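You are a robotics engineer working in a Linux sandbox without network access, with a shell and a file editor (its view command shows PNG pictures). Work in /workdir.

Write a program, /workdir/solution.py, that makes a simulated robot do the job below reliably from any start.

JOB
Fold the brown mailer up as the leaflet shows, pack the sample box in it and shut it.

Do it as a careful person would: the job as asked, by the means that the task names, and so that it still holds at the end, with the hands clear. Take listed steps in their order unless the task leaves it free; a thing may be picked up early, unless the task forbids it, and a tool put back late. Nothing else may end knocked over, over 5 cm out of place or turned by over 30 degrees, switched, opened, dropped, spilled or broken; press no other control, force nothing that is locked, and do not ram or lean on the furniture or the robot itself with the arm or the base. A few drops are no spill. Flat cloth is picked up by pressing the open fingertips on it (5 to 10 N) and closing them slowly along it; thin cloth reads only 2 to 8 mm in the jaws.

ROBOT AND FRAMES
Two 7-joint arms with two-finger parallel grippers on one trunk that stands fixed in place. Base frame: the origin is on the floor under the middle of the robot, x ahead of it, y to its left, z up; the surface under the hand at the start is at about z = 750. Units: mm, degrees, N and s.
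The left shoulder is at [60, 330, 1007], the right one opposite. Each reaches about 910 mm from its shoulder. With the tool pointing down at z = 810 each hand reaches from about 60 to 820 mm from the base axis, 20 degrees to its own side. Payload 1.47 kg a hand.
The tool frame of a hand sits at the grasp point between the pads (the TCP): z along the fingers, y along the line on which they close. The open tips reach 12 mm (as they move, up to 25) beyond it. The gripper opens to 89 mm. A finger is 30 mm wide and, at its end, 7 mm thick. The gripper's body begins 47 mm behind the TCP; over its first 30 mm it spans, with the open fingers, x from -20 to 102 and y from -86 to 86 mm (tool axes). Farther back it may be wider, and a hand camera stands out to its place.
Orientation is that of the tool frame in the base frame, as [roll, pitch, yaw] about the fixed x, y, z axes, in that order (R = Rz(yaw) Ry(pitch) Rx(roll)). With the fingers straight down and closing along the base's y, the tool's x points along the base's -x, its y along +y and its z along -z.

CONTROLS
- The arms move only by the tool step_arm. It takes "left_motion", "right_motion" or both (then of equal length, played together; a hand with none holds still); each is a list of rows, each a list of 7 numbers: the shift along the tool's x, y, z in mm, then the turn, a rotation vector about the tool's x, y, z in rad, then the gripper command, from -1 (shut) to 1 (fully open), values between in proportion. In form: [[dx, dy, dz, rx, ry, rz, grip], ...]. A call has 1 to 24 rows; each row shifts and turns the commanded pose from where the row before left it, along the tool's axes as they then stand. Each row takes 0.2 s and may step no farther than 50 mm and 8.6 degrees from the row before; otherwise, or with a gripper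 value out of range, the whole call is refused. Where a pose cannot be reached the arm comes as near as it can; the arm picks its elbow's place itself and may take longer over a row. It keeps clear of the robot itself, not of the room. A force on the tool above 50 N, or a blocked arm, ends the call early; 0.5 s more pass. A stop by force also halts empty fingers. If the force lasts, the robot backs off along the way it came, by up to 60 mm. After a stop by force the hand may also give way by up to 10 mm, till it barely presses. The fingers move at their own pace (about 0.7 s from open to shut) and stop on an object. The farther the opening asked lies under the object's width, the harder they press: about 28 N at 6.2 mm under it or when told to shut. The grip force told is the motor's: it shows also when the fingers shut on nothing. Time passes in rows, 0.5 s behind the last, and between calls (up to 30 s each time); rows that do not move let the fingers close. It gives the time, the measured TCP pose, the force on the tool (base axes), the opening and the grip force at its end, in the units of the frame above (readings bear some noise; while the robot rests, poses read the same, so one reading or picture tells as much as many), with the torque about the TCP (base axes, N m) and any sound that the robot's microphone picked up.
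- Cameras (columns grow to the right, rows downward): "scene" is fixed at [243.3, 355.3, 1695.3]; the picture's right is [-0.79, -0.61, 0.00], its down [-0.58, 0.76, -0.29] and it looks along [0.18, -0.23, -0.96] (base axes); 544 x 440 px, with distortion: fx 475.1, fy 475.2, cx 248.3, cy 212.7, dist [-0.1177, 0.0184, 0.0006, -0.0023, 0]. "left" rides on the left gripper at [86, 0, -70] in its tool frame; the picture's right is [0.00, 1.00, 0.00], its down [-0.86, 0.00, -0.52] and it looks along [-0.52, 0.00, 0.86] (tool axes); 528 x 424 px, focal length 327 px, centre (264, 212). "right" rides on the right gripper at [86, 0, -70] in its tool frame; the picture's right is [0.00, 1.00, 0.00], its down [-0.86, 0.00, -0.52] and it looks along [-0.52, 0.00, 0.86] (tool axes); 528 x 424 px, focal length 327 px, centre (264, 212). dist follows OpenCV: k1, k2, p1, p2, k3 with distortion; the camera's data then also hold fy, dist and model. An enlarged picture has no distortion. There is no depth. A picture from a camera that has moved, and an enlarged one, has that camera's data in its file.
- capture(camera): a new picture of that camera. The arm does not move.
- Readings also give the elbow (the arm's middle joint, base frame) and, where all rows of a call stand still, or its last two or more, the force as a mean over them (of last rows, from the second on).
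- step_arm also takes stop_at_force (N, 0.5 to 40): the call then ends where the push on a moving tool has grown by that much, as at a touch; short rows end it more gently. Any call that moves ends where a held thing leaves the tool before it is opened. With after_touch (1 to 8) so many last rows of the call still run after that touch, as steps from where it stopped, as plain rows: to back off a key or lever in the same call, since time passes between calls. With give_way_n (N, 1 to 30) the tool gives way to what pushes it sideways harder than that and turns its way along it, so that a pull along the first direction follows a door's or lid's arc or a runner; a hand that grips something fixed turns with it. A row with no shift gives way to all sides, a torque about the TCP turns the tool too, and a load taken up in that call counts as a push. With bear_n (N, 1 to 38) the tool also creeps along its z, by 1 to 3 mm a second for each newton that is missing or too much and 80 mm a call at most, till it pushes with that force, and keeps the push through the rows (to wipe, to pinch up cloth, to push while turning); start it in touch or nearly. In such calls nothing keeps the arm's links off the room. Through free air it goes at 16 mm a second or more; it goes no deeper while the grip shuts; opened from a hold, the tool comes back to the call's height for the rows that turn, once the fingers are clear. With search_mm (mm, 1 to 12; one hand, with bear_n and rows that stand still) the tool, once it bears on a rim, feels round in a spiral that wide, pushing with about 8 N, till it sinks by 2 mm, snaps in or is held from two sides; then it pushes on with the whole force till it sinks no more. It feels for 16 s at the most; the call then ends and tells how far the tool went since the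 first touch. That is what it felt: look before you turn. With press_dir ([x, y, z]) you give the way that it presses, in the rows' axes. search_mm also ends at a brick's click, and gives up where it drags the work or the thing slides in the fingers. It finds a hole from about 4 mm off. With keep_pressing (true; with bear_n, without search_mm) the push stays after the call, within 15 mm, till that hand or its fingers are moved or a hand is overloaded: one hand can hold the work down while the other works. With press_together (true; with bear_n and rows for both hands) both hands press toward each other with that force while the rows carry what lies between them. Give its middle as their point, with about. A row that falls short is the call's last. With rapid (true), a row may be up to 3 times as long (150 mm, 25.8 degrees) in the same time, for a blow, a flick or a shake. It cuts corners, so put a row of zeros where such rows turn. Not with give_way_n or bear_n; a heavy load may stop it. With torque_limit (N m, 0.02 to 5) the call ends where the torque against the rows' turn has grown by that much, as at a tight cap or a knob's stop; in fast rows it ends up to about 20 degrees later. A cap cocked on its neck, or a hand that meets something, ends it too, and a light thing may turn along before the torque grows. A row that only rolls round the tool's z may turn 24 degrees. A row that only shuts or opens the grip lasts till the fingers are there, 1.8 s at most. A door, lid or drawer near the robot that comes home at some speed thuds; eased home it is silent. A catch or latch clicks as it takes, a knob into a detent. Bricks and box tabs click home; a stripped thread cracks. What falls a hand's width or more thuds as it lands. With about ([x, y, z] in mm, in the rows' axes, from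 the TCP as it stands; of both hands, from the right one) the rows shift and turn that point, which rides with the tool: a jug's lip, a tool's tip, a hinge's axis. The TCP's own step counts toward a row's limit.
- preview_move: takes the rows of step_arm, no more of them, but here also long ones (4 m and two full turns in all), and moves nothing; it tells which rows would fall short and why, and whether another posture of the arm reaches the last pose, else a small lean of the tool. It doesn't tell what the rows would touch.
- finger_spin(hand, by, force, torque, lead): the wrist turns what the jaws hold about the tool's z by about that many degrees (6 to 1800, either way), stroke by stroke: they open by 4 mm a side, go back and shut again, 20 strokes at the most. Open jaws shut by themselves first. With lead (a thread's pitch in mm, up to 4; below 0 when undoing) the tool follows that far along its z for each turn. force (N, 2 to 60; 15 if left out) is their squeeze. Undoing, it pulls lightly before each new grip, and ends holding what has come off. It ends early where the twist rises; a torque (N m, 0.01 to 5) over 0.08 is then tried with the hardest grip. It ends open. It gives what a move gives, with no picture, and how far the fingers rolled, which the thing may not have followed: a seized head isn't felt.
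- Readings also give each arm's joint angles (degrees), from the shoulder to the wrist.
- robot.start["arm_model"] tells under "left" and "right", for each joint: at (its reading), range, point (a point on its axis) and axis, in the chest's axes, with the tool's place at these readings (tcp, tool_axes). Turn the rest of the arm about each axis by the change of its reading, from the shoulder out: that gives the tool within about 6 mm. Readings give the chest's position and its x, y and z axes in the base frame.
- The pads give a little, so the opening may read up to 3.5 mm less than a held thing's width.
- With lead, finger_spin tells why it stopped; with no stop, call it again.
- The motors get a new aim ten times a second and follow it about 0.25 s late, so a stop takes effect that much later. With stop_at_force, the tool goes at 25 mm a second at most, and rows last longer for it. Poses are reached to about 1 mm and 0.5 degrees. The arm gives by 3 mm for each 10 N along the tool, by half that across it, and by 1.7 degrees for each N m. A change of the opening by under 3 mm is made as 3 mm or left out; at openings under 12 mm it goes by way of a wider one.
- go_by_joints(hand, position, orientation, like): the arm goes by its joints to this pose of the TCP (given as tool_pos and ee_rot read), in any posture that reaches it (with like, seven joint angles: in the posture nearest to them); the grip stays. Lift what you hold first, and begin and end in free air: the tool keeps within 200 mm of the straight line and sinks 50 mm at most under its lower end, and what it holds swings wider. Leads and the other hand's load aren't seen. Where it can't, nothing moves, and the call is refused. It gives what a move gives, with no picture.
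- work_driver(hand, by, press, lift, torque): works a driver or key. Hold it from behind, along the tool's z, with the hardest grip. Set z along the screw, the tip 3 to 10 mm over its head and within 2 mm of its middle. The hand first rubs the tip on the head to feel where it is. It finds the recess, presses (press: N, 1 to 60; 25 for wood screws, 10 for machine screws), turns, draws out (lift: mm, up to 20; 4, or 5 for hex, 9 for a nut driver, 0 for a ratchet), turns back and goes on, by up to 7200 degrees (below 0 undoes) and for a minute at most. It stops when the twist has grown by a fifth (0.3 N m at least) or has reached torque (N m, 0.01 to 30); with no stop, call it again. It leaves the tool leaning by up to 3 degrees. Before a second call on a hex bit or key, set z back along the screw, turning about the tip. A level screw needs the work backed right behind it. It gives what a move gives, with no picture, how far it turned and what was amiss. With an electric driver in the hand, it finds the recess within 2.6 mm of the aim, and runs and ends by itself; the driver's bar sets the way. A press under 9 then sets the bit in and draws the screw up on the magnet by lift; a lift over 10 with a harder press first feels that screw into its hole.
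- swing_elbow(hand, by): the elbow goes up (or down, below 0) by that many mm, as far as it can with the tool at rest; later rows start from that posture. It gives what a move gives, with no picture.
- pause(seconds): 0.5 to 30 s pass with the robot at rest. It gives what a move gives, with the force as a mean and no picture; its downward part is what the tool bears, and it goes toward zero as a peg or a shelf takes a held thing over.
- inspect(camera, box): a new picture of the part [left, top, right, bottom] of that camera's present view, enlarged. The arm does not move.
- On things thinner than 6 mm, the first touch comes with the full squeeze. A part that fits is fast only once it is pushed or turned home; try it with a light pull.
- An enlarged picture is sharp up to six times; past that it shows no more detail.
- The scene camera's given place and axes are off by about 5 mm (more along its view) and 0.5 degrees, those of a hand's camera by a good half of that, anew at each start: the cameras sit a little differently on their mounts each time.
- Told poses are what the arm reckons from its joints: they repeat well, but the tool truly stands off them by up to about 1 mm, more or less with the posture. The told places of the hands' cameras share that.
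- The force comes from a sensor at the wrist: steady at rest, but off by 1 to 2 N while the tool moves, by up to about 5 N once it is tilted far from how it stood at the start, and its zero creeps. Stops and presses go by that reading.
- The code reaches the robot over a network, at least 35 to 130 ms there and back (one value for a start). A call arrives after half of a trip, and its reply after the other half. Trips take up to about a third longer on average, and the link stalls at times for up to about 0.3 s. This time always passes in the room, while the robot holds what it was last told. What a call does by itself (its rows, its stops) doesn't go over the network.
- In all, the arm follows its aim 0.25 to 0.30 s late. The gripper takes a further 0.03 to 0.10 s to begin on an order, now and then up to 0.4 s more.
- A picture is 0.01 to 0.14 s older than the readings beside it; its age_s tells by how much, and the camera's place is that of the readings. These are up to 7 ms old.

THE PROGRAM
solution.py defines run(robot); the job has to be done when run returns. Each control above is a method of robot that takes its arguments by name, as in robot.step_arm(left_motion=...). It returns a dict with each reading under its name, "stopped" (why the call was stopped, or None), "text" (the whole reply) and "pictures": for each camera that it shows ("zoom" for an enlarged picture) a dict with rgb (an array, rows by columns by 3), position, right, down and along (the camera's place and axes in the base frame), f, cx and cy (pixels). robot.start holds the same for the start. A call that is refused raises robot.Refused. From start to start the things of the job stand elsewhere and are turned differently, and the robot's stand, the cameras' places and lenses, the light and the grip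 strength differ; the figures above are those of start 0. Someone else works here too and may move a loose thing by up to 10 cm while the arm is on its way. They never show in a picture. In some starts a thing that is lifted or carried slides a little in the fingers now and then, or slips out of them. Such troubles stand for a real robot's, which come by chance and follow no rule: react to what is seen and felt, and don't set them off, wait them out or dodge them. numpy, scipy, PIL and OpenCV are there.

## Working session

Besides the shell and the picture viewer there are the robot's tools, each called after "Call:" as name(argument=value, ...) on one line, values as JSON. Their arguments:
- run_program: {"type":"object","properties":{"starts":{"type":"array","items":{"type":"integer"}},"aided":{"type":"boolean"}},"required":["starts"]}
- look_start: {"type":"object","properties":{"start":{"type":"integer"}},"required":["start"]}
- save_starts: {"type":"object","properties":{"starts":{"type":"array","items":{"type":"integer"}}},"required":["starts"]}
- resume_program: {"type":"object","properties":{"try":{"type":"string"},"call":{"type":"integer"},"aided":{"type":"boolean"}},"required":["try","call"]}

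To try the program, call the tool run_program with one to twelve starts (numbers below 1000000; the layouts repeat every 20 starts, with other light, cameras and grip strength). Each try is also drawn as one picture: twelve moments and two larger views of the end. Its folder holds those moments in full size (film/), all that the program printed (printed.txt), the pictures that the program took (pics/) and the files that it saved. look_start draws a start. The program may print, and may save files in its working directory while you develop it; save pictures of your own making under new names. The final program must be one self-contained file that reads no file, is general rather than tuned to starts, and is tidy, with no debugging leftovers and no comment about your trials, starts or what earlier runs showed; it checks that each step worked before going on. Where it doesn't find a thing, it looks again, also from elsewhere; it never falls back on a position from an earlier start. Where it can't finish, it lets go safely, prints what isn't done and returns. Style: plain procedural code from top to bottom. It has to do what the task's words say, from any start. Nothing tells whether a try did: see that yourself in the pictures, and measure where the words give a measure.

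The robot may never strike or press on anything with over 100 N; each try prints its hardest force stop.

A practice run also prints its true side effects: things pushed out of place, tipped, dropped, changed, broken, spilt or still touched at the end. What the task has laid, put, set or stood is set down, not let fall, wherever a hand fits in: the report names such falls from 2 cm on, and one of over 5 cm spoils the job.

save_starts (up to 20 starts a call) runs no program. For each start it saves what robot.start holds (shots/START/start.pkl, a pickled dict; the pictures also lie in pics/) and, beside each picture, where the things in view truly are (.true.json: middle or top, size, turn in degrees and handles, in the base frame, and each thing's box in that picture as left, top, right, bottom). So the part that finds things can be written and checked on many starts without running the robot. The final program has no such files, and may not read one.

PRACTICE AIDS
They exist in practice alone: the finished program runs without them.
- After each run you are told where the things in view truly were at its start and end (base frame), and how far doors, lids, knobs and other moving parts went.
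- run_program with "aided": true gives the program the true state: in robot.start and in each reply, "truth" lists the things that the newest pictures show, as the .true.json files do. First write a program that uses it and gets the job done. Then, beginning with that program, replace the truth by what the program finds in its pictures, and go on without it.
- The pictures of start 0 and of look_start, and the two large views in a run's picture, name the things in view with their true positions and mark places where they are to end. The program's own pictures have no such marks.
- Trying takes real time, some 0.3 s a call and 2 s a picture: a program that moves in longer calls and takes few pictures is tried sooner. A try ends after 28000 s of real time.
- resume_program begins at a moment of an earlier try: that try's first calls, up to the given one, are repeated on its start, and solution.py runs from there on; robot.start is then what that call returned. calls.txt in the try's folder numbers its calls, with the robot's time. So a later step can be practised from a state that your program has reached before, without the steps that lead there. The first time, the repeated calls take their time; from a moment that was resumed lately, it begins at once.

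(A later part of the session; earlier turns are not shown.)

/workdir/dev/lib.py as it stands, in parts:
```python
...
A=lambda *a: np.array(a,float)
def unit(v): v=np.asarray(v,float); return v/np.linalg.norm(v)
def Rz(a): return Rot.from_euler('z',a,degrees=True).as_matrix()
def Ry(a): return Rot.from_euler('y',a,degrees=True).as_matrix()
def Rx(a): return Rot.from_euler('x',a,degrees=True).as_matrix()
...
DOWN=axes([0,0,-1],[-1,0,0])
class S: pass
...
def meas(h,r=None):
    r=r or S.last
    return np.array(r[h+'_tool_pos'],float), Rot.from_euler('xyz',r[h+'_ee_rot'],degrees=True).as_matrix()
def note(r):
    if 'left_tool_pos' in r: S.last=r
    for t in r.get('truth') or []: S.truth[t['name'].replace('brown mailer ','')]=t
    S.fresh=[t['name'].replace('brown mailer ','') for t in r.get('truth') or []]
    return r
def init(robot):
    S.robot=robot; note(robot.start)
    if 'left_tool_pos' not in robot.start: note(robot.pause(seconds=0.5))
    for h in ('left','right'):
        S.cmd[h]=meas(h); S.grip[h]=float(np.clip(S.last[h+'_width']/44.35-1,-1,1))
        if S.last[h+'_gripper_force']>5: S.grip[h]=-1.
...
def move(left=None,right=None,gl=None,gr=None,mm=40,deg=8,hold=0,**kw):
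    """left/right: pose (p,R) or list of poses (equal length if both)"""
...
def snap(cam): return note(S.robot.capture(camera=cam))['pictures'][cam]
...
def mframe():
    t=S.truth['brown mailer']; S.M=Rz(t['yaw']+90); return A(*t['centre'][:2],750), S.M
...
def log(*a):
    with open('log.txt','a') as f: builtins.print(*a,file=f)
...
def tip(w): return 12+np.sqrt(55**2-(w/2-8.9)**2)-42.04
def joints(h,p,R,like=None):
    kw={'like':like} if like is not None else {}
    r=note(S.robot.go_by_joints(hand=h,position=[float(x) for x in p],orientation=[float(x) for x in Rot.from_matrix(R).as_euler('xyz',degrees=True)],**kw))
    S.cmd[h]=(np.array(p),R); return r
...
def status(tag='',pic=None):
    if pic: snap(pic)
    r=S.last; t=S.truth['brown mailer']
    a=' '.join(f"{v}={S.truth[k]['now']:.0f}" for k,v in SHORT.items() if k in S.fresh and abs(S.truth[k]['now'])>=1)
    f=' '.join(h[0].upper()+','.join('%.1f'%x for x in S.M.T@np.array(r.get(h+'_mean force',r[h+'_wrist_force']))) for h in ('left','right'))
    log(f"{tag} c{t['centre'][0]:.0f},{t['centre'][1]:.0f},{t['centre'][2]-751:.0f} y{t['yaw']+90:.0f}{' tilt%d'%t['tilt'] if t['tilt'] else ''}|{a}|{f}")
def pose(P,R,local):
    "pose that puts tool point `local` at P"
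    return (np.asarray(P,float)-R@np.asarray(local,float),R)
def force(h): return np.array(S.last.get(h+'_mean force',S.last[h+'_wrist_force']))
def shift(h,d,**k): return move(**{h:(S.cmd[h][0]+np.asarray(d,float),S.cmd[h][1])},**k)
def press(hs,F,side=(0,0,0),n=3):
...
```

View /workdir/pics/blank.png

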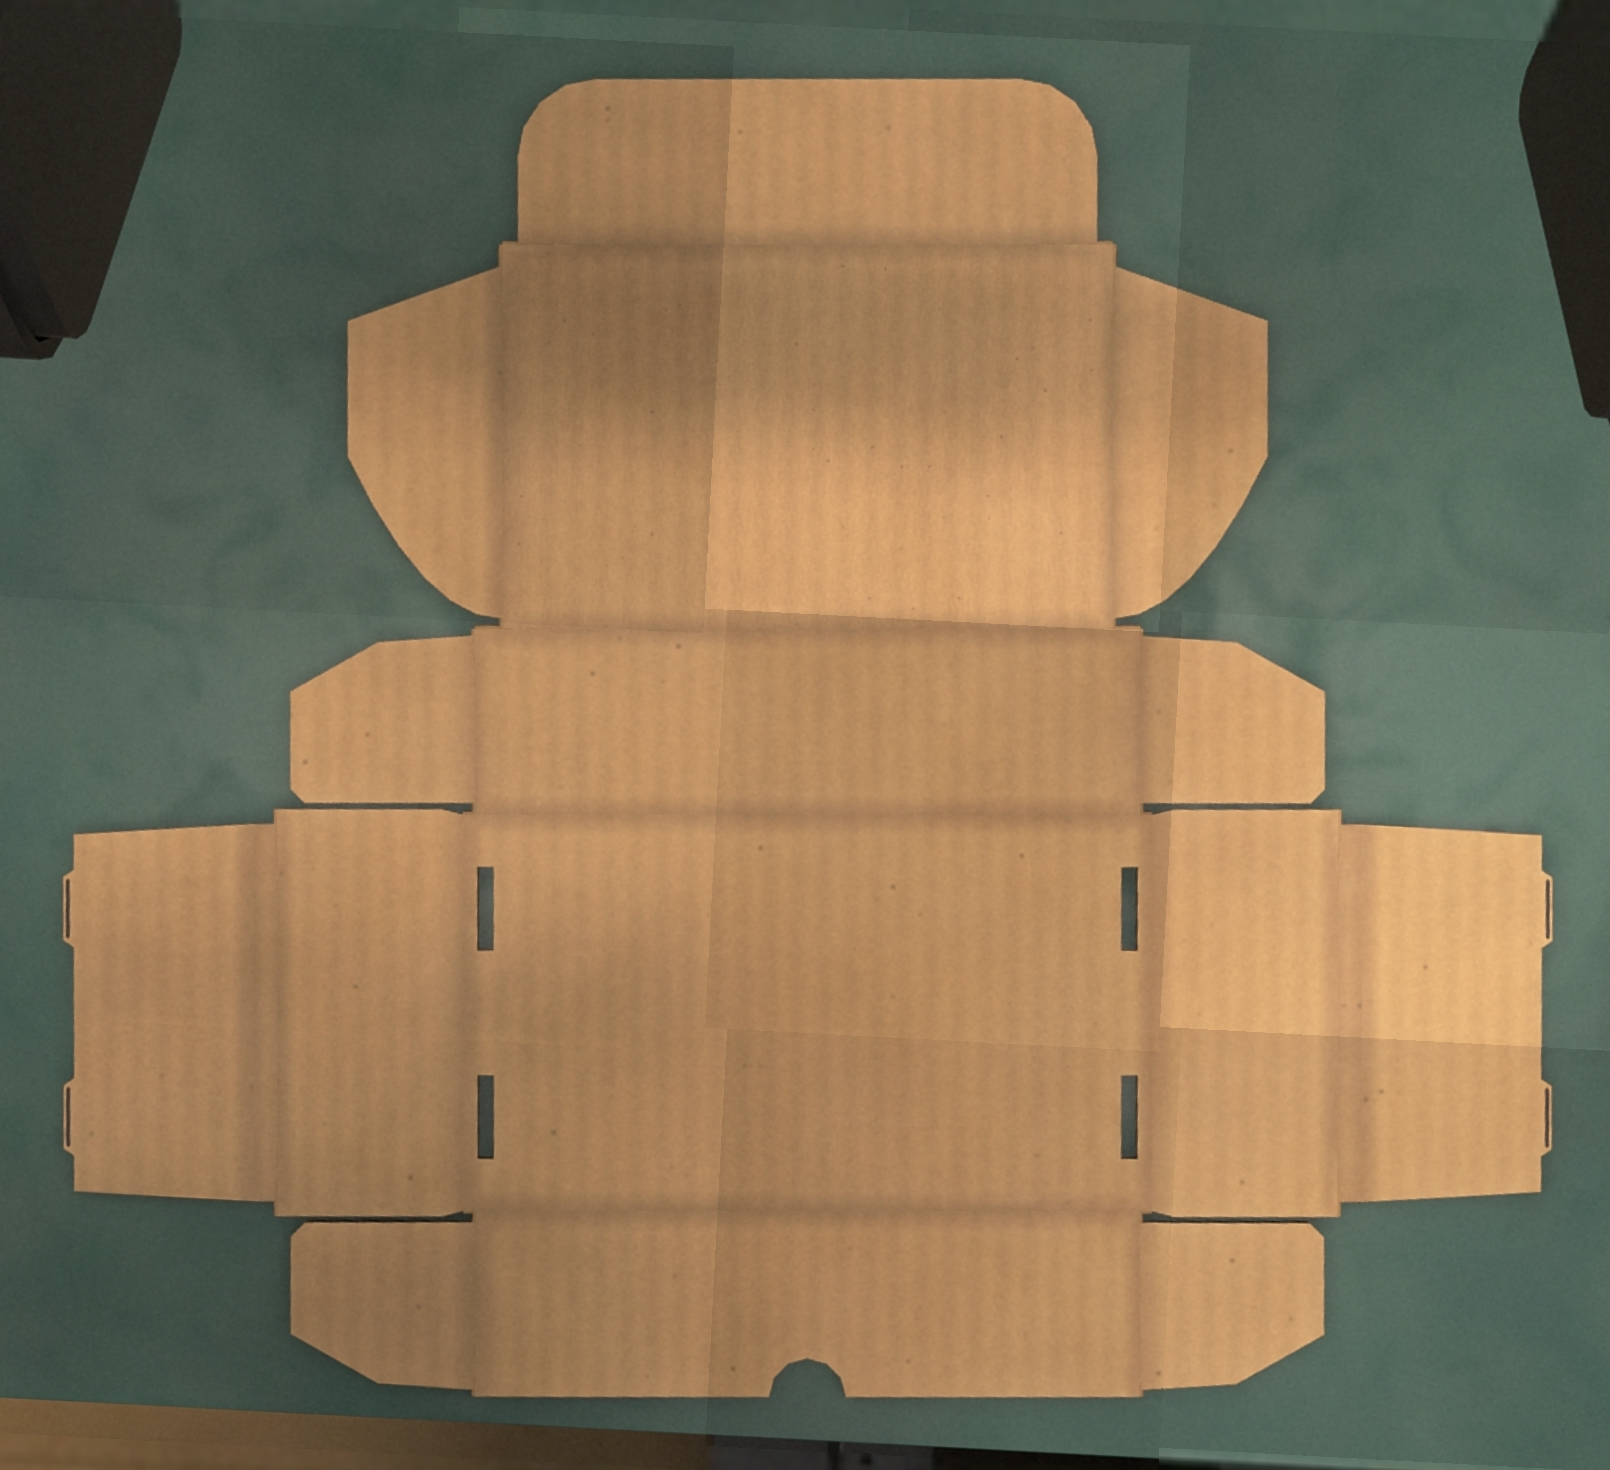

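View /workdir/start0/pics/000_scene.png

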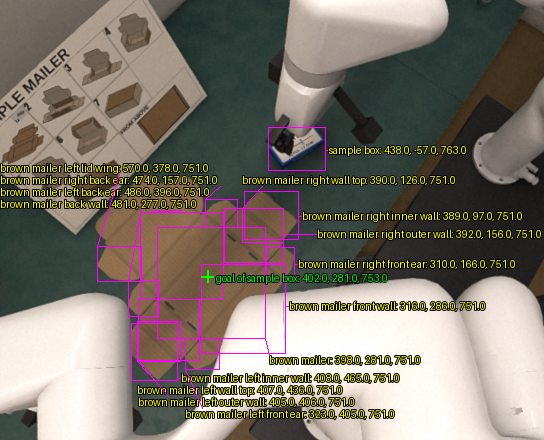

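```bash
cd /workdir; ls runs/016_start9 runs/016_start9/film; cat runs/016_start9/log.txt | cut -c1-200 | head -60; ls runs/015_start9; cat runs/016_start9/*.py 2>/dev/null | head -60
```

```text
runs/016_start9:
calls.txt
film
film.png
log.txt
pics
printed.txt
solution.py

runs/016_start9/film:
00_0s.png
01_0s.png
02_9s.png
03_9s.png
04_15s.png
05_15s.png
06_20s.png
07_20s.png
08_26s.png
09_26s.png
10_28s.png
11_28s.png
   stopped: stopped in row 14 (right hand): the force on the tool changed by as much as was asked; the commanded pose now lies on the row's line, as far along as the tool got
[4.3 4.9 3. ]
bear c459,78,0 y-21||L-0.2,-0.1,-0.2 R-4.3,-5.4,20.6
   stopped: stopped in row 13 (left hand): the force on the tool changed by as much as was asked; the commanded pose now lies on the row's line, as far along as the tool got
[-115.5   22.5   -0.1]
push [-109.5   22.6    0.1] [-18.1   1.4  11. ] a 0.0 tau -608
   stopped: stopped in row 7 (right hand): the force on the tool passed its limit at 50 N (the readings are from after the stop); the commanded pose is now the measured one
calls.txt
film
film.png
log.txt
pics
printed.txt
solution.py
import sys; sys.path.insert(0,'/workdir/dev')
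from lib import *
def run(robot):
    init(robot); O,M=mframe()
    W=lambda *p: O+M@A(*p)
    L=lambda h: M.T@(meas(h)[0]+meas(h)[1]@(T if h=='right' else TL)-O)
    Rr=M@Rx(38)@Rz(90)@DOWN   # camera to -v
    T=A(15,0,tip(88.7))
    joints('left',W(-20,200,250),M@Rz(-130)@DOWN)
    joints('right',W(0,-200,250),M@Rz(130)@DOWN)
    r=move(right=pose(W(4,5,7),Rr,T),gr=89)
    r=move(right=pose(W(4,5,0),Rr,T),stop_at_force=3,mm=.5); log(L('right'))
    r=move(right=S.cmd['right'],hold=3,bear_n=30,keep_pressing=True,press_dir=list(Rr.T@A(0,0,-1))); status('bear')
    Rl,w,TL=M@Ry(2)@Rz(-180)@DOWN,0,A(15,0,tip(0))
    V=22
    move(left=pose(W(-115,V,80),Rl,TL),gl=w)
    move(left=pose(W(-115,V,4),Rl,TL))
    r=move(left=pose(W(-115,V,-5),Rl,TL),stop_at_force=3,mm=.5); log(L('left'))
    def st(tag):
        f=M.T@S.last['left_mean force']; p=L('left'); a=S.truth['front wall']['now']
        log(tag,p,f,'a',a,'tau %.0f'%(-f[0]*(p[2]-1.4)+f[2]*(p[0]+56.5)))
    def at(a,r):
        c,s=np.cos(np.radians(a)),np.sin(np.radians(a))
        return pose(W(-56.5-r*c-1.4*s,V,1.4+r*s-1.4*c),Rl,TL)
    move(left=at(0,44),mm=2,hold=2); st('push')
    pd=list(Rl.T@M@A(1,0,0))
    move(left=(S.cmd['left'][0]+A(0,0,24),Rl),mm=1.5,bear_n=17,press_dir=pd); st('up')
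    p=L('left')
    move(left=pose(W(p[0]-12,V,p[2]-5),Rl,TL),mm=5);
    move(left=pose(W(-118,V,0.5),Rl,TL),mm=5,hold=2); st('rel')
    O,M=mframe()
    r=move(left=pose(W(-102,V,.5),Rl,TL),mm=2,hold=2); st('push')
    def at2(a,r,dz):
        p,R=at(a,r); return (p-A(0,0,dz),R)
    move(left=[at2(a,45,0) for a in range(10,41,5)],mm=3,hold=2); st('40')
    status('x','scene')
    if S.truth['front wall']['now']<15: return
    move(right=(S.cmd['right'][0]+A(0,0,10),Rr)); move(right=pose(W(4,-60,7),Rr,T),gr=0); 
    T=A(15,0,tip(0)); move(right=pose(W(15,-60,7),Rr,T))
    r=move(right=pose(W(15,-60,0),Rr,T),stop_at_force=3,mm=.5)
    r=move(right=S.cmd['right'],hold=3,bear_n=25,keep_pressing=True,press_dir=list(Rr.T@A(0,0,-1)))
    for top in (60,90,120,150):
        for a in range(top-30,top+1,30):
            move(left=[at(b,42) for b in range(min(a-20,max(20,S.truth['front wall']['now'].__int__()-10)),a+1,10)]+[at(a,42)],hold=3,mm=10);  st(f'top{a}')
        if top==90:
            note(robot.pause(seconds=10)); st('held')
        for a in range(top-10,9,-10):
            move(left=[at(a,42)],hold=3,mm=10);  st(f' b{a}')
            if S.truth['front wall']['now']>a+10: break
    for i in range(2): note(robot.pause(seconds=20)); status('wait')
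```

```bash
cd /workdir; cat > solution.py <<'E'
import sys; sys.path.insert(0,'/workdir/dev')
from lib import *
def run(robot):
    init(robot); O,M=mframe()
    W=lambda *p: O+M@A(*p)
    joints('left',W(-20,200,250),M@Rz(-130)@DOWN)
    joints('right',W(0,-200,250),M@Rz(130)@DOWN)
    Rr=M@Rx(25)@Rz(90)@DOWN; T=A(15,0,tip(0))
    move(right=pose(W(0,-60,25),Rr,T),gr=0); move(right=pose(W(0,-60,5),Rr,T),mm=10)
    press('right',22); status('hold','scene')
    Rl=M@Rx(2)@Rz(-90)@DOWN; TL=A(-15,0,tip(0))
    L=lambda: M.T@(meas('left')[0]+meas('left')[1]@TL-O)
    def st(tag):
        log(tag,L(),M.T@force('left'),[S.truth[k]['now'] for k in ('left outer wall','left wall top','left inner wall')],S.truth['brown mailer']['centre'],S.truth['brown mailer']['tilt'])
    move(left=pose(W(0,216,30),Rl,TL),gl=0); move(left=pose(W(0,216,3),Rl,TL),mm=10)
    move(left=pose(W(0,216,-5),Rl,TL),stop_at_force=3,mm=.5); st('touch')
    def at(a,r):
        c,s=np.cos(np.radians(a)),np.sin(np.radians(a))
        return pose(W(0,98+r*c+1.4*s,1.4+r*s-1.4*c),Rl,TL)
    move(left=at(0,106),mm=2,hold=2); st('push')
    for a in (5,10,20,30,40,50):
        move(left=at(a,105-a*.15),mm=6,hold=2); st(a)
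    status('x','scene')
    cur=50
    for top in (60,90,120,140):
        move(left=[at(a,95) for a in range(cur,top+1,10)],mm=20,hold=2); st(f'top{top}')
        if top==90: note(robot.pause(seconds=10)); st('held')
        for a in range(top-10,29,-10):
            move(left=[at(a,95)],hold=3,mm=10);  st(f' b{a}'); cur=a
            if np.linalg.norm(force('left'))<.3 or sum(S.truth[k]['now'] for k in ('left outer wall',))>a+15: break
        note(robot.pause(seconds=10)); st('wait')
    for i in range(3): note(robot.pause(seconds=30)); st('wait')
    status('x','scene')
E
```

```text
(no output)
```

Call:
run_program(starts=[9], aided=true)

```text
start 9: the program ran to its end; ended at 201 s after 40 calls; force stops 0; side effects: pk mailer is still touched; picture: runs/018_start9/film.png
truly, at the start (base frame, mm): brown mailer middle [459.0, 78.0, 751.0], turned -111.0 degrees; sample box middle [510.0, -204.0, 763.0], turned 107.0 degrees; brown mailer inside top [463.0, 77.0, 753.0], turned -111.0 degrees; brown mailer right inner wall middle [394.0, -94.0, 751.0], turned to 0.0 degrees (shut 90.0, open 0.0); brown mailer right wall top middle [404.0, -67.0, 751.0], turned to 0.0 degrees (shut 90.0, open 0.0); brown mailer right back ear middle [493.0, -63.0, 751.0], turned to 0.0 degrees (shut 90.0, open 0.0); brown mailer right outer wall middle [415.0, -39.0, 751.0], turned to -0.0 degrees (shut 90.0, open 0.0); brown mailer right lid wing middle [576.0, -80.0, 751.0], turned to 0.0 degrees (shut 90.0, open 0.0); brown mailer right front ear middle [340.0, -5.0, 751.0], turned to -0.0 degrees (shut 90.0, open 0.0); brown mailer front wall middle [381.0, 107.0, 751.0], turned to 0.0 degrees (shut 90.0, open 0.0); brown mailer left front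 ear middle [425.0, 219.0, 751.0], turned to -0.0 degrees (shut 90.0, open 0.0); brown mailer back wall middle [537.0, 49.0, 751.0], turned to -0.0 degrees (shut 90.0, open 0.0); brown mailer left outer wall middle [503.0, 195.0, 751.0], turned to -0.0 degrees (shut 90.0, open 0.0); brown mailer left wall top middle [513.0, 223.0, 751.0], turned to 0.0 degrees (shut 90.0, open 0.0); brown mailer lid middle [613.0, 20.0, 751.0], turned to -0.0 degrees (shut 90.0, open 0.0); brown mailer left inner wall middle [524.0, 250.0, 751.0], turned to 0.0 degrees (shut 90.0, open 0.0)
truly, at the end (base frame, mm): brown mailer middle [457.0, 72.0, 751.0], turned -110.0 degrees; sample box middle [510.0, -204.0, 763.0], turned 107.0 degrees; brown mailer inside top [461.0, 70.0, 753.0], turned -110.0 degrees; brown mailer right outer wall middle [414.0, -46.0, 751.0], turned to 0.0 degrees (shut 90.0, open 0.0); brown mailer front wall middle [380.0, 100.0, 752.0], turned to 0.0 degrees (shut 90.0, open 0.0); brown mailer back wall middle [535.0, 42.0, 751.0], turned to 0.0 degrees (shut 90.0, open 0.0); brown mailer right wall top middle [403.0, -74.0, 751.0], turned to -0.0 degrees (shut 90.0, open 0.0); brown mailer right front ear middle [339.0, -12.0, 752.0], turned to 0.0 degrees (shut 90.0, open 0.0); brown mailer right back ear middle [492.0, -69.0, 752.0], turned to 0.0 degrees (shut 90.0, open 0.0); brown mailer left outer wall middle [501.0, 189.0, 752.0], turned to 0.6 degrees (shut 90.0, open 0.0); brown mailer left wall top middle [511.0, 217.0, 752.0], turned to 1.1 degrees (shut 90.0, open 0.0); brown mailer right inner wall middle [393.0, -101.0, 751.0], turned to -0.0 degrees (shut 90.0, open 0.0); brown mailer left front ear middle [423.0, 212.0, 752.0], turned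 to -0.0 degrees (shut 90.0, open 0.0); brown mailer left back ear middle [576.0, 155.0, 751.0], turned to 0.0 degrees (shut 90.0, open 0.0); brown mailer left inner wall middle [522.0, 244.0, 753.0], turned to 0.9 degrees (shut 90.0, open 0.0); brown mailer lid middle [612.0, 14.0, 751.0], turned to -0.0 degrees (shut 90.0, open 0.0)
truly, parts that move: brown mailer right inner wall turns from 90 (shut) to 0 (open) degrees: 0 at the start, 0 to 0 on the way, -0 at the end; brown mailer right wall top turns from 90 (shut) to 0 (open) degrees: 0 at the start, 0 to 0 on the way, -0 at the end; brown mailer right back ear turns from 90 (shut) to 0 (open) degrees: 0 at the start, 0 to 0 on the way, 0 at the end; brown mailer right outer wall turns from 90 (shut) to 0 (open) degrees: -0 at the start, -0 to -0 on the way, 0 at the end; brown mailer right lid wing turns from 90 (shut) to 0 (open) degrees: 0 at the start, 0 to 0 on the way, 0 at the end; brown mailer right front ear turns from 90 (shut) to 0 (open) degrees: -0 at the start, -0 to -0 on the way, 0 at the end; brown mailer front wall turns from 90 (shut) to 0 (open) degrees: 0 at the start, 0 to 0 on the way, 0 at the end; brown mailer left front ear turns from 90 (shut) to 0 (open) degrees: -0 at the start, -0 to -0 on the way, -0 at the end
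```

```bash
cd /workdir; dev/l
```

```text
runs/018_start9
hold c459,78,0 y-21||L0.4,-0.2,0.0 R-0.1,0.8,20.6
touch [ -0.7 215.9   0. ] [-0.1 -0.4  0.8] [0.0, -0.0, -0.0] [459.0, 78.0, 751.0] 0
push [  0.4 204.8   0.2] [-0.1  2.3  0. ] [0.0, -0.0, 0.0] [458.0, 74.0, 751.0] 0
5 [  1.  201.6   8.8] [ 0.1  0.2 -0.1] [0.7, 1.3, 1.1] [457.0, 72.0, 751.0] 0
10 [  0.4 200.5  17.9] [ 0.3 -0.2 -0.2] [0.7, 1.3, 1.1] [457.0, 72.0, 751.0] 0
20 [  0.2 195.   34.7] [ 0.4 -0.1 -0.1] [0.7, 1.3, 1.1] [457.0, 72.0, 751.0] 0
30 [  0.5 185.8  50.1] [ 0.2  0.  -0.1] [0.7, 1.3, 1.1] [457.0, 72.0, 751.0] 0
40 [  0.8 175.   63.2] [0.1 0.1 0.1] [0.7, 1.3, 1.1] [457.0, 72.0, 751.0] 0
50 [  0.7 161.9  75. ] [ 0.2  0.  -0.1] [0.7, 1.3, 1.1] [457.0, 72.0, 751.0] 0
x c457,72,0 y-20|lW=1 lI=1|L0.2,0.0,-0.1 R0.3,0.2,2.4
top60 [  0.6 147.1  83.1] [-0.  -0.2  0. ] [0.7, 1.3, 1.1] [457.0, 72.0, 751.0] 0
 b50 [  0.8 160.5  72.9] [ 0.2 -0.   0.1] [0.7, 1.3, 1.1] [457.0, 72.0, 751.0] 0
wait [  0.8 160.5  72.9] [ 0.2 -0.2  0.2] [0.7, 1.3, 1.0] [457.0, 72.0, 751.0] 0
top90 [ 0.8 99.5 96.8] [ 0.1 -0.5 -0. ] [0.7, 1.3, 1.0] [457.0, 72.0, 751.0] 0
held [ 0.7 99.6 96.7] [-0.  -0.3 -0.1] [0.7, 1.3, 1.0] [457.0, 72.0, 751.0] 0
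 b80 [  0.5 115.6  95.2] [ 0.1 -0.2  0.3] [0.7, 1.3, 1.0] [457.0, 72.0, 751.0] 0
 b70 [  0.3 132.   90.5] [ 0.1  0.  -0. ] [0.7, 1.3, 1.0] [457.0, 72.0, 751.0] 0
wait [  0.3 132.   90.5] [ 0.  -0.1 -0. ] [0.7, 1.3, 1.0] [457.0, 72.0, 751.0] 0
top120 [ 0.1 52.3 85.1] [ 0.1 -0.4  0.2] [0.7, 1.3, 1.0] [457.0, 72.0, 751.0] 0
 b110 [-0.1 67.1 91.6] [ 0.1 -0.1  0.2] [0.7, 1.3, 1.0] [457.0, 72.0, 751.0] 0
wait [-0.1 67.1 91.5] [ 0.2 -0.1  0.1] [0.7, 1.3, 1.0] [457.0, 72.0, 751.0] 0
top140 [ 0.3 26.2 64.3] [ 0.3 -0.2 -0.2] [0.7, 1.3, 1.0] [457.0, 72.0, 751.0] 0
 b130 [ 0.2 38.4 75.9] [ 0.1 -0.2  0. ] [0.7, 1.2, 1.0] [457.0, 72.0, 751.0] 0
wait [ 0.1 38.3 75.8] [ 0.1 -0.3  0.1] [0.7, 1.2, 1.0] [457.0, 72.0, 751.0] 0
wait [ 0.1 38.3 75.8] [ 0.  -0.3  0.1] [0.6, 1.2, 1.0] [457.0, 72.0, 751.0] 0
wait [ 0.1 38.3 75.8] [ 0.1 -0.2  0.2] [0.6, 1.2, 0.9] [457.0, 72.0, 751.0] 0
wait [ 0.1 38.3 75.8] [ 0.1 -0.   0.2] [0.6, 1.1, 0.9] [457.0, 72.0, 751.0] 0
x c457,72,0 y-20|lW=1|L0.1,-0.0,0.2 R0.5,0.3,2.3
```

```bash
cd /workdir; cat runs/018_start9/calls.txt | cut -c1-250 | head -20; python - <<'E'
import re
s=open('solution.py').read()
s=s.replace("log(tag,L(),M.T@force('left'),","log(tag,L(),M.T@force('left'),M.T@force('right'),")
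s=s.replace("move(left=pose(W(0,216,30),Rl,TL),gl=0); move(left=pose(W(0,216,3),Rl,TL),mm=10)","move(left=pose(W(0,216,30),Rl,TL),gl=0); st('a'); move(left=pose(W(0,216,3),Rl,TL),mm=10); st('b')")
s=s.replace("st('touch')","st('touch'); press('right',22); st('again')")
open('solution.py','w').write(s)
E
```

```text
1 4.3 s go_by_joints
2 9.2 s go_by_joints
3 11.3 s step_arm
4 12.4 s step_arm
5 15.0 s step_arm
6 16.5 s step_arm
7 17.9 s step_arm
8 19.2 s step_arm
9 20.5 s step_arm
10 21.7 s step_arm
11 21.8 s capture
12 23.7 s step_arm
13 25.0 s step_arm
14 27.8 s step_arm
15 30.1 s step_arm
16 31.5 s step_arm
17 33.0 s step_arm
18 34.6 s step_arm
19 36.3 s step_arm
20 38.0 s step_arm
```

Call:
run_program(starts=[9], aided=true)

```text
start 9: the program ran to its end; ended at 232 s after 58 calls; force stops 0; side effects: pk mailer is still touched; picture: runs/019_start9/film.png
truly, at the start (base frame, mm): brown mailer middle [459.0, 78.0, 751.0], turned -111.0 degrees; sample box middle [510.0, -204.0, 763.0], turned 107.0 degrees; brown mailer inside top [463.0, 77.0, 753.0], turned -111.0 degrees; brown mailer right inner wall middle [394.0, -94.0, 751.0], turned to 0.0 degrees (shut 90.0, open 0.0); brown mailer right wall top middle [404.0, -67.0, 751.0], turned to 0.0 degrees (shut 90.0, open 0.0); brown mailer right back ear middle [493.0, -63.0, 751.0], turned to 0.0 degrees (shut 90.0, open 0.0); brown mailer right outer wall middle [415.0, -39.0, 751.0], turned to -0.0 degrees (shut 90.0, open 0.0); brown mailer right lid wing middle [576.0, -80.0, 751.0], turned to 0.0 degrees (shut 90.0, open 0.0); brown mailer right front ear middle [340.0, -5.0, 751.0], turned to -0.0 degrees (shut 90.0, open 0.0); brown mailer front wall middle [381.0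, 107.0, 751.0], turned to 0.0 degrees (shut 90.0, open 0.0); brown mailer left front ear middle [425.0, 219.0, 751.0], turned to -0.0 degrees (shut 90.0, open 0.0); brown mailer back wall middle [537.0, 49.0, 751.0], turned to -0.0 degrees (shut 90.0, open 0.0); brown mailer left outer wall middle [503.0, 195.0, 751.0], turned to -0.0 degrees (shut 90.0, open 0.0); brown mailer left wall top middle [513.0, 223.0, 751.0], turned to 0.0 degrees (shut 90.0, open 0.0); brown mailer lid middle [613.0, 20.0, 751.0], turned to -0.0 degrees (shut 90.0, open 0.0); brown mailer left inner wall middle [524.0, 250.0, 751.0], turned to 0.0 degrees (shut 90.0, open 0.0)
truly, at the end (base frame, mm): brown mailer middle [459.0, 78.0, 751.0], turned -111.0 degrees; sample box middle [510.0, -204.0, 763.0], turned 107.0 degrees; brown mailer inside top [463.0, 77.0, 753.0], turned -111.0 degrees; brown mailer right outer wall middle [415.0, -39.0, 752.0], turned to 0.1 degrees (shut 90.0, open 0.0); brown mailer right wall top middle [404.0, -67.0, 752.0], turned to -0.0 degrees (shut 90.0, open 0.0); brown mailer back wall middle [537.0, 49.0, 751.0], turned to 0.0 degrees (shut 90.0, open 0.0); brown mailer front wall middle [382.0, 107.0, 752.0], turned to 0.0 degrees (shut 90.0, open 0.0); brown mailer right back ear middle [493.0, -63.0, 752.0], turned to 0.0 degrees (shut 90.0, open 0.0); brown mailer right front ear middle [340.0, -5.0, 752.0], turned to 0.0 degrees (shut 90.0, open 0.0); brown mailer left outer wall middle [503.0, 195.0, 752.0], turned to 0.1 degrees (shut 90.0, open 0.0); brown mailer right inner wall middle [394.0, -94.0, 752.0], turned to -0.0 degrees (shut 90.0, open 0.0); brown mailer left wall top middle [514.0, 223.0, 752.0], turned to 7.5 degrees (shut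 90.0, open 0.0); brown mailer left back ear middle [578.0, 161.0, 752.0], turned to -0.0 degrees (shut 90.0, open 0.0); brown mailer left front ear middle [425.0, 219.0, 752.0], turned to -0.0 degrees (shut 90.0, open 0.0); brown mailer left inner wall middle [524.0, 250.0, 755.0], turned to -1.3 degrees (shut 90.0, open 0.0); brown mailer right lid wing middle [577.0, -80.0, 751.0], turned to 0.0 degrees (shut 90.0, open 0.0)
truly, parts that move: brown mailer right inner wall turns from 90 (shut) to 0 (open) degrees: 0 at the start, 0 to 0 on the way, -0 at the end; brown mailer right wall top turns from 90 (shut) to 0 (open) degrees: 0 at the start, 0 to 0 on the way, -0 at the end; brown mailer right back ear turns from 90 (shut) to 0 (open) degrees: 0 at the start, 0 to 0 on the way, 0 at the end; brown mailer right outer wall turns from 90 (shut) to 0 (open) degrees: -0 at the start, -0 to 0.1 on the way, 0.1 at the end; brown mailer right lid wing turns from 90 (shut) to 0 (open) degrees: 0 at the start, 0 to 0 on the way, 0 at the end; brown mailer right front ear turns from 90 (shut) to 0 (open) degrees: -0 at the start, -0 to -0 on the way, 0 at the end; brown mailer front wall turns from 90 (shut) to 0 (open) degrees: 0 at the start, 0 to 0 on the way, 0 at the end; brown mailer left front ear turns from 90 (shut) to 0 (open) degrees: -0 at the start, -0 to -0 on the way, -0 at the end
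```

```bash
cd /workdir; dev/l
```

```text
runs/019_start9
hold c459,78,0 y-21||L0.4,-0.2,0.0 R-0.1,0.8,20.6
a [ -0.3 216.7  30.6] [ 0.5 -0.2  0. ] [-1.7 -1.5 22. ] [-0.0, -0.0, -0.0] [459.0, 78.0, 751.0] 0
b [ -0.4 215.9   3.1] [ 0.3 -0.4  0.3] [-1.3 -1.7 21.4] [-0.0, -0.0, -0.0] [459.0, 78.0, 751.0] 0
touch [ -0.7 215.9   0. ] [-0.1 -0.4  0.8] [-0.3  0.2  2.5] [0.0, -0.0, -0.0] [459.0, 78.0, 751.0] 0
again [ -0.8 216.    0.2] [ 0.2 -0.1 -0.1] [-0.3 -0.3 22.6] [0.0, -0.0, -0.0] [459.0, 78.0, 751.0] 0
push [ -0.1 209.2   0.9] [0.2 6.8 0.2] [-0.4 -0.5 22.7] [0.0, 0.3, 0.3] [459.0, 78.0, 751.0] 0
5 [ -0.3 208.4  10.2] [0.  8.4 0.4] [-0.4 -0.6 22.7] [2.0, 3.5, 3.2] [459.0, 78.0, 751.0] 0
10 [  0.2 206.3  19.4] [-0.9  7.7  1.1] [-0.3 -0.5 22.6] [2.0, 8.4, 8.1] [459.0, 78.0, 751.0] 0
20 [  0.1 199.1  36.5] [-1.1  5.7  1.9] [-0.2 -0.5 22.6] [3.8, 17.7, 14.9] [459.0, 78.0, 751.0] 0
30 [  0.2 186.   50.9] [0.  0.2 0.2] [-0.3 -0.4 22.7] [0.1, 7.4, -1.6] [459.0, 78.0, 751.0] 0
40 [ -0.1 175.1  64. ] [ 0.  -0.4 -0.1] [-0.3 -0.4 22.6] [0.1, 7.4, -1.6] [459.0, 78.0, 751.0] 0
50 [ -0.  162.   75.6] [ 0.2 -0.2 -0. ] [-0.3 -0.4 22.5] [0.1, 7.4, -1.6] [459.0, 78.0, 751.0] 0
x c459,78,0 y-21|lW=7 lI=-2|L0.2,-0.2,-0.0 R-0.3,-0.4,22.5
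top60 [  0.1 146.5  83.2] [ 0.2 -0.4  0.1] [-0.3 -0.4 22.6] [0.1, 7.4, -1.6] [459.0, 78.0, 751.0] 0
 b50 [  0.1 161.   73.5] [ 0.2 -0.1  0. ] [-0.3 -0.4 22.6] [0.1, 7.4, -1.6] [459.0, 78.0, 751.0] 0
wait [  0.1 161.   73.6] [ 0.1 -0.1 -0. ] [-0.3 -0.4 22.6] [0.1, 7.4, -1.6] [459.0, 78.0, 751.0] 0
top90 [ 0.  99.3 97. ] [-0.  -0.3  0. ] [-0.2 -0.3 22.5] [0.1, 7.4, -1.6] [459.0, 78.0, 751.0] 0
held [ 0.  99.5 97. ] [-0.1 -0.3 -0.1] [-0.2 -0.3 22.5] [0.1, 7.4, -1.6] [459.0, 78.0, 751.0] 0
 b80 [  0.3 116.   95.7] [ 0.3 -0.2 -0.1] [-0.1 -0.3 22.5] [0.1, 7.4, -1.5] [459.0, 78.0, 751.0] 0
 b70 [  0.1 132.2  90.3] [ 0.5 -0.2 -0.1] [-0.2 -0.3 22.5] [0.1, 7.4, -1.5] [459.0, 78.0, 751.0] 0
 b60 [ -0.  147.2  83. ] [ 0.3 -0.1  0.2] [-0.2 -0.4 22.5] [0.1, 7.4, -1.5] [459.0, 78.0, 751.0] 0
 b50 [ -0.1 160.4  73.3] [ 0.3 -0.2  0. ] [-0.2 -0.4 22.5] [0.1, 7.4, -1.5] [459.0, 78.0, 751.0] 0
 b40 [ -0.1 171.4  62.2] [ 0.1  0.1 -0.1] [-0.2 -0.4 22.5] [0.1, 7.4, -1.5] [459.0, 78.0, 751.0] 0
wait [ -0.1 171.4  62.2] [ 0.2  0.  -0.1] [-0.1 -0.3 22.5] [0.1, 7.4, -1.5] [459.0, 78.0, 751.0] 0
top120 [-0.4 51.8 84.9] [ 0.5 -0.3 -0.2] [-0.2 -0.3 22.5] [0.1, 7.4, -1.5] [459.0, 78.0, 751.0] 0
 b110 [-0.1 66.7 91.8] [ 0.4 -0.4  0. ] [-0.1 -0.3 22.5] [0.1, 7.4, -1.5] [459.0, 78.0, 751.0] 0
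 b100 [-0.2 83.4 95.2] [ 0.3 -0.2  0.2] [-0.1 -0.3 22.5] [0.1, 7.4, -1.5] [459.0, 78.0, 751.0] 0
 b90 [ 0.2 99.9 96.6] [ 0.4 -0.2 -0.1] [-0.1 -0.3 22.5] [0.1, 7.4, -1.5] [459.0, 78.0, 751.0] 0
 b80 [  0.4 116.2  95.2] [ 0.2 -0.3 -0. ] [-0.1 -0.2 22.5] [0.1, 7.4, -1.5] [459.0, 78.0, 751.0] 0
 b70 [  0.5 132.6  90.7] [ 0.4 -0.1  0.1] [-0.1 -0.3 22.5] [0.1, 7.4, -1.5] [459.0, 78.0, 751.0] 0
 b60 [ -0.1 146.4  83.6] [ 0.4 -0.2  0.2] [-0.1 -0.3 22.5] [0.1, 7.4, -1.5] [459.0, 78.0, 751.0] 0
 b50 [  0.5 160.3  74.1] [ 0.4  0.2 -0.1] [-0.1 -0.3 22.4] [0.1, 7.4, -1.5] [459.0, 78.0, 751.0] 0
 b40 [  0.1 171.9  61.9] [ 0.2 -0.3  0.2] [-0.1 -0.3 22.4] [0.1, 7.4, -1.5] [459.0, 78.0, 751.0] 0
 b30 [ -0.2 181.1  48.2] [ 0.2 -0.3  0. ] [-0.1 -0.3 22.4] [0.1, 7.4, -1.5] [459.0, 78.0, 751.0] 0
wait [ -0.2 181.1  48.3] [ 0.1 -0.2  0.1] [-0.1 -0.3 22.4] [0.1, 7.4, -1.5] [459.0, 78.0, 751.0] 0
top140 [ 0.2 26.3 64.5] [ 0.1 -0.3  0.1] [-0.1 -0.2 22.5] [0.1, 7.4, -1.5] [459.0, 78.0, 751.0] 0
 b130 [ 0.1 38.7 76.1] [ 0.  -0.2  0.2] [-0.1 -0.3 22.5] [0.1, 7.4, -1.5] [459.0, 78.0, 751.0] 0
wait [ 0.1 38.6 76.1] [ 0.1 -0.1  0.2] [-0.  -0.3 22.4] [0.1, 7.4, -1.5] [459.0, 78.0, 751.0] 0
wait [ 0.1 38.6 76.1] [ 0.1 -0.1  0.2] [-0.  -0.3 22.4] [0.1, 7.4, -1.4] [459.0, 78.0, 751.0] 0
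wait [ 0.1 38.6 76.1] [0.1 0.1 0.2] [ 0.  -0.1 22.4] [0.1, 7.5, -1.4] [459.0, 78.0, 751.0] 0
wait [ 0.1 38.6 76.1] [0.1 0.  0.2] [ 0.1 -0.1 22.4] [0.1, 7.5, -1.3] [459.0, 78.0, 751.0] 0
x c459,78,0 y-21|lW=8 lI=-1|L0.1,0.0,0.2 R0.1,-0.1,22.4
```

```bash
cd /workdir
cat > solution.py <<'E'
import sys; sys.path.insert(0,'/workdir/dev')
from lib import *
def run(robot):
    init(robot); O,M=mframe()
    W=lambda *p: O+M@A(*p)
    joints('left',W(-20,200,250),M@Rz(-130)@DOWN)
    joints('right',A(350,-350,1000),Rz(130)@DOWN)
    T=A(15,0,tip(53))
    for tilt,F in ((25,8),(35,5)):
        O,M=mframe(); R=M@Rx(-tilt)@Rz(-90)@DOWN; P=W(0,91.75,5)
        move(left=pose(P+A(0,0,20),R,T),gl=53); move(left=pose(P,R,T),mm=10)
        press('left',F); status('in'); L=lambda: S.M.T@(meas('left')[0]+meas('left')[1]@T-mframe()[0]); log(L())
        for d in ((0,-20,0),(0,20,0),(-20,0,0),(20,0,0)):
            shift('left',M@A(*d),mm=5,hold=2); status(str(d)); log(L())
        p,R=S.cmd['left']; P=p+R@T
        for a in (10,25,10,0):
            move(left=pose(P,Rz(a)@R,T),deg=3,hold=2); status(f'rot{a}'); log(L())
        shift('left',(0,0,30),mm=10)
E
```

```text
(no output)
```

Call:
run_program(starts=[9], aided=true)

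```text
start 9: the program ran to its end; ended at 63 s after 36 calls; force stops 0; side effects: none; picture: runs/020_start9/film.png
truly, at the start (base frame, mm): brown mailer middle [459.0, 78.0, 751.0], turned -111.0 degrees; sample box middle [510.0, -204.0, 763.0], turned 107.0 degrees; brown mailer inside top [463.0, 77.0, 753.0], turned -111.0 degrees; brown mailer right inner wall middle [394.0, -94.0, 751.0], turned to 0.0 degrees (shut 90.0, open 0.0); brown mailer right wall top middle [404.0, -67.0, 751.0], turned to 0.0 degrees (shut 90.0, open 0.0); brown mailer right back ear middle [493.0, -63.0, 751.0], turned to 0.0 degrees (shut 90.0, open 0.0); brown mailer right outer wall middle [415.0, -39.0, 751.0], turned to -0.0 degrees (shut 90.0, open 0.0); brown mailer right lid wing middle [576.0, -80.0, 751.0], turned to 0.0 degrees (shut 90.0, open 0.0); brown mailer right front ear middle [340.0, -5.0, 751.0], turned to -0.0 degrees (shut 90.0, open 0.0); brown mailer front wall middle [381.0, 107.0, 751.0], turned to 0.0 degrees (shut 90.0, open 0.0); brown mailer left front ear middle [425.0, 219.0, 751.0], turned to -0.0 degrees (shut 90.0, open 0.0); brown mailer back wall middle [537.0, 49.0, 751.0], turned to -0.0 degrees (shut 90.0, open 0.0); brown mailer left outer wall middle [503.0, 195.0, 751.0], turned to -0.0 degrees (shut 90.0, open 0.0); brown mailer left wall top middle [513.0, 223.0, 751.0], turned to 0.0 degrees (shut 90.0, open 0.0); brown mailer lid middle [613.0, 20.0, 751.0], turned to -0.0 degrees (shut 90.0, open 0.0); brown mailer left inner wall middle [524.0, 250.0, 751.0], turned to 0.0 degrees (shut 90.0, open 0.0)
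truly, at the end (base frame, mm): brown mailer middle [467.0, 78.0, 752.0], turned -100.0 degrees; sample box middle [510.0, -204.0, 763.0], turned 107.0 degrees; brown mailer inside top [471.0, 78.0, 753.0], turned -100.0 degrees; brown mailer left outer wall middle [489.0, 201.0, 752.0], turned to 0.0 degrees (shut 90.0, open 0.0); brown mailer left wall top middle [494.0, 231.0, 752.0], turned to -0.0 degrees (shut 90.0, open 0.0); brown mailer left back ear middle [568.0, 182.0, 752.0], turned to 0.1 degrees (shut 90.0, open 0.0); brown mailer left front ear middle [407.0, 210.0, 752.0], turned to 0.1 degrees (shut 90.0, open 0.0); brown mailer left inner wall middle [499.0, 260.0, 752.0], turned to -0.0 degrees (shut 90.0, open 0.0); brown mailer back wall middle [549.0, 64.0, 752.0], turned to 0.0 degrees (shut 90.0, open 0.0); brown mailer front wall middle [386.0, 92.0, 752.0], turned to 0.2 degrees (shut 90.0, open 0.0); brown mailer left lid wing middle [649.0, 154.0, 752.0], turned to 0.0 degrees (shut 90.0, open 0.0); brown mailer lid middle [629.0, 50.0, 752.0], turned to -0.0 degrees (shut 90.0, open 0.0); brown mailer right outer wall middle [446.0, -45.0, 752.0], turned to -0.0 degrees (shut 90.0, open 0.0); brown mailer right back ear middle [527.0, -54.0, 752.0], turned to 0.0 degrees (shut 90.0, open 0.0); brown mailer right front ear middle [366.0, -26.0, 752.0], turned to 0.0 degrees (shut 90.0, open 0.0); brown mailer right wall top middle [441.0, -74.0, 752.0], turned to 0.0 degrees (shut 90.0, open 0.0)
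truly, parts that move: brown mailer right inner wall turns from 90 (shut) to 0 (open) degrees: 0 at the start, 0 to 0 on the way, 0 at the end; brown mailer right wall top turns from 90 (shut) to 0 (open) degrees: 0 at the start, 0 to 0 on the way, 0 at the end; brown mailer right back ear turns from 90 (shut) to 0 (open) degrees: 0 at the start, 0 to 0 on the way, 0 at the end; brown mailer right outer wall turns from 90 (shut) to 0 (open) degrees: -0 at the start, -0 to -0 on the way, -0 at the end; brown mailer right lid wing turns from 90 (shut) to 0 (open) degrees: 0 at the start, 0 to 0 on the way, 0 at the end; brown mailer right front ear turns from 90 (shut) to 0 (open) degrees: -0 at the start, -0 to -0 on the way, 0 at the end; brown mailer front wall turns from 90 (shut) to 0 (open) degrees: 0 at the start, 0 to 0.2 on the way, 0.2 at the end; brown mailer left front ear turns from 90 (shut) to 0 (open) degrees: -0 at the start, -0 to 0.1 on the way, 0.1 at the end
```

```bash
cd /workdir; dev/l
```

```text
runs/020_start9
in c459,78,0 y-21||L-1.1,0.0,8.0 R0.4,0.3,0.1
[ 0.7 92.   1.4]
(0, -20, 0) c458,71,0 y-20||L-0.5,5.6,9.3 R0.3,0.4,0.2
[-0.2 83.6  2.3]
(0, 20, 0) c458,72,0 y-20||L0.7,-6.1,8.8 R0.3,0.4,0.2
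[ 0.9 93.9  0.8]
(-20, 0, 0) c451,80,0 y-21||L4.1,-0.7,4.8 R0.3,0.5,0.2
[-7.2 93.5  0.8]
(20, 0, 0) c453,80,0 y-21||L-5.6,0.5,9.7 R0.3,0.4,0.2
[ 3.  92.6  0.2]
rot10 c462,77,0 y-16||L-1.6,-0.1,10.4 R0.4,0.4,0.2
[-3.1 92.   1.5]
rot25 c470,77,0 y-11||L1.1,-4.2,8.5 R0.4,0.3,0.2
[-1.6 86.8  1.8]
rot10 c470,77,0 y-11||L0.9,0.2,8.9 R0.4,0.3,0.2
[ 6.8 90.4  1.5]
   stopped: stopped in row 3 (left hand): the held thing left the tool; the commanded pose is now the measured one
rot0 c468,77,0 y-12||L0.0,-0.7,2.4 R0.6,0.3,0.3
[ 8.6 91.   1.9]
in c468,78,0 y-13||L-0.4,0.1,4.7 R0.4,0.3,0.2
[ 0.6 92.3  0.6]
(0, -20, 0) c469,71,0 y-12||L-0.1,5.1,8.2 R0.4,0.3,0.2
[-1.  83.2  2.5]
(0, 20, 0) c468,73,0 y-12||L0.8,-5.0,7.3 R0.4,0.3,0.2
[ 0.7 93.5  1.2]
(-20, 0, 0) c459,80,0 y-13||L3.2,-0.6,4.2 R0.4,0.2,0.2
[-8.1 92.5  0.7]
(20, 0, 0) c461,79,0 y-13||L-4.4,0.6,8.0 R0.3,0.2,0.1
[ 4.7 92.8  0.1]
rot10 c469,77,0 y-9||L-1.7,-0.7,9.8 R0.3,0.2,0.1
[-1.6 92.5  2. ]
rot25 c471,77,0 y-8||L0.2,-1.8,9.1 R0.3,0.2,0.1
[ 4.7 91.8  2.4]
rot10 c471,77,0 y-8||L0.2,-0.9,8.7 R0.3,0.2,0.1
[ 6.  92.4  2.4]
rot0 c468,78,0 y-10||L0.2,-1.0,7.8 R0.3,0.2,0.1
[ 8.9 91.6  1.3]
```

```bash
cd /workdir
cat > solution.py <<'E'
import sys; sys.path.insert(0,'/workdir/dev')
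from lib import *
def run(robot):
    init(robot); O,M=mframe()
    W=lambda *p: O+M@A(*p)
    joints('left',W(60,200,250),M@Rz(-130)@DOWN)
    joints('right',W(-100,-200,250),M@DOWN)
    Rl=M@Ry(35)@Rz(-90)@DOWN; T=A(0,3,tip(0))
    Rl=M@Ry(30)@Rz(-180)@DOWN; T=A(15,0,tip(0))
    move(left=pose(W(10,0,25),Rl,T),gl=0); move(left=pose(W(10,0,5),Rl,T),mm=10)
    w=60; D=w+7; TA=A(-15,D/2,tip(w)); TB=A(-15,-D/2,tip(w))
    def two(ua,za,ub,zb,lean=2):
        y=A(ua-ub,np.sqrt(D*D-(ua-ub)**2-(za-zb)**2),za-zb)/D
        z=Ry(lean)@A(0,0,-1); z=unit(z-y*(y@z)); R=M@np.column_stack([np.cross(y,z),y,z])
        return pose(W((ua+ub)/2,0,(za+zb)/2),R,(TA+TB)/2)
    L=lambda t: M.T@(meas('right')[0]+meas('right')[1]@t-O)
    def st(tag):
        f=M.T@force('right')
        log(tag,L(TA),L(TB),f,M.T@force('left'),'a',S.truth['front wall']['now'],S.truth['brown mailer']['centre'],S.truth['brown mailer']['tilt'])
    move(right=two(-116,30,-119,31),gr=w); move(right=two(-116,3,-119,4),mm=10); snap('scene')
    move(right=two(-116,-5,-119,-4),stop_at_force=3,mm=.5); st('touch')
    press('left',22)
    e=-109.7; k=6
    move(right=two(e+k,0,e+k-3,1),mm=2,hold=2); st('push')
    move(right=two(e+k+.5,8,e+k-3,1),mm=2,deg=3,hold=2); st('A up')
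    move(right=two(e+k-2,8,e+k+.5,1),mm=2,deg=3,hold=2); st('B in')
    move(right=two(e+k-2,1,e+k+.5,1),mm=2,deg=3,hold=2); st('A down')
    move(right=two(e+k+.5,1,e+k+.5,1),mm=2,deg=3,hold=2); st('A in')
    def at(a,k,dz):
        c,s=np.cos(np.radians(a)),np.sin(np.radians(a)); u=-56.5-53.2*c-1.4*s+k; z=1.4+53.2*s-1.4*c-dz
        return two(u,z,u,z)
    for a,k in ((15,6),(25,6),(35,5),(45,4)):
        move(right=at(a,k,7),mm=4,hold=2); st(a)
    cur=45
    for top in (60,90,105,120,135):
        move(right=[at(a,2,8) if a<=90 else two(*(2*[-56.5-44*np.cos(np.radians(a)),44*np.sin(np.radians(a))])) for a in range(cur,top+1,5)],mm=20,hold=2); st(f'top{top}')
        if top==90: note(robot.pause(seconds=10)); st('held')
        for a in range(top-5,19,-5):
            move(right=at(a,2,8) if a<=90 else two(*(2*[-56.5-44*np.cos(np.radians(a)),44*np.sin(np.radians(a))])),hold=2,mm=10);  st(f' b{a}'); cur=a
            if S.truth['front wall']['now']>a+7: break
        note(robot.pause(seconds=10)); st('wait')
    for i in range(3): note(robot.pause(seconds=30)); st('wait')
    status('x','scene')
E
```

```text
(no output)
```

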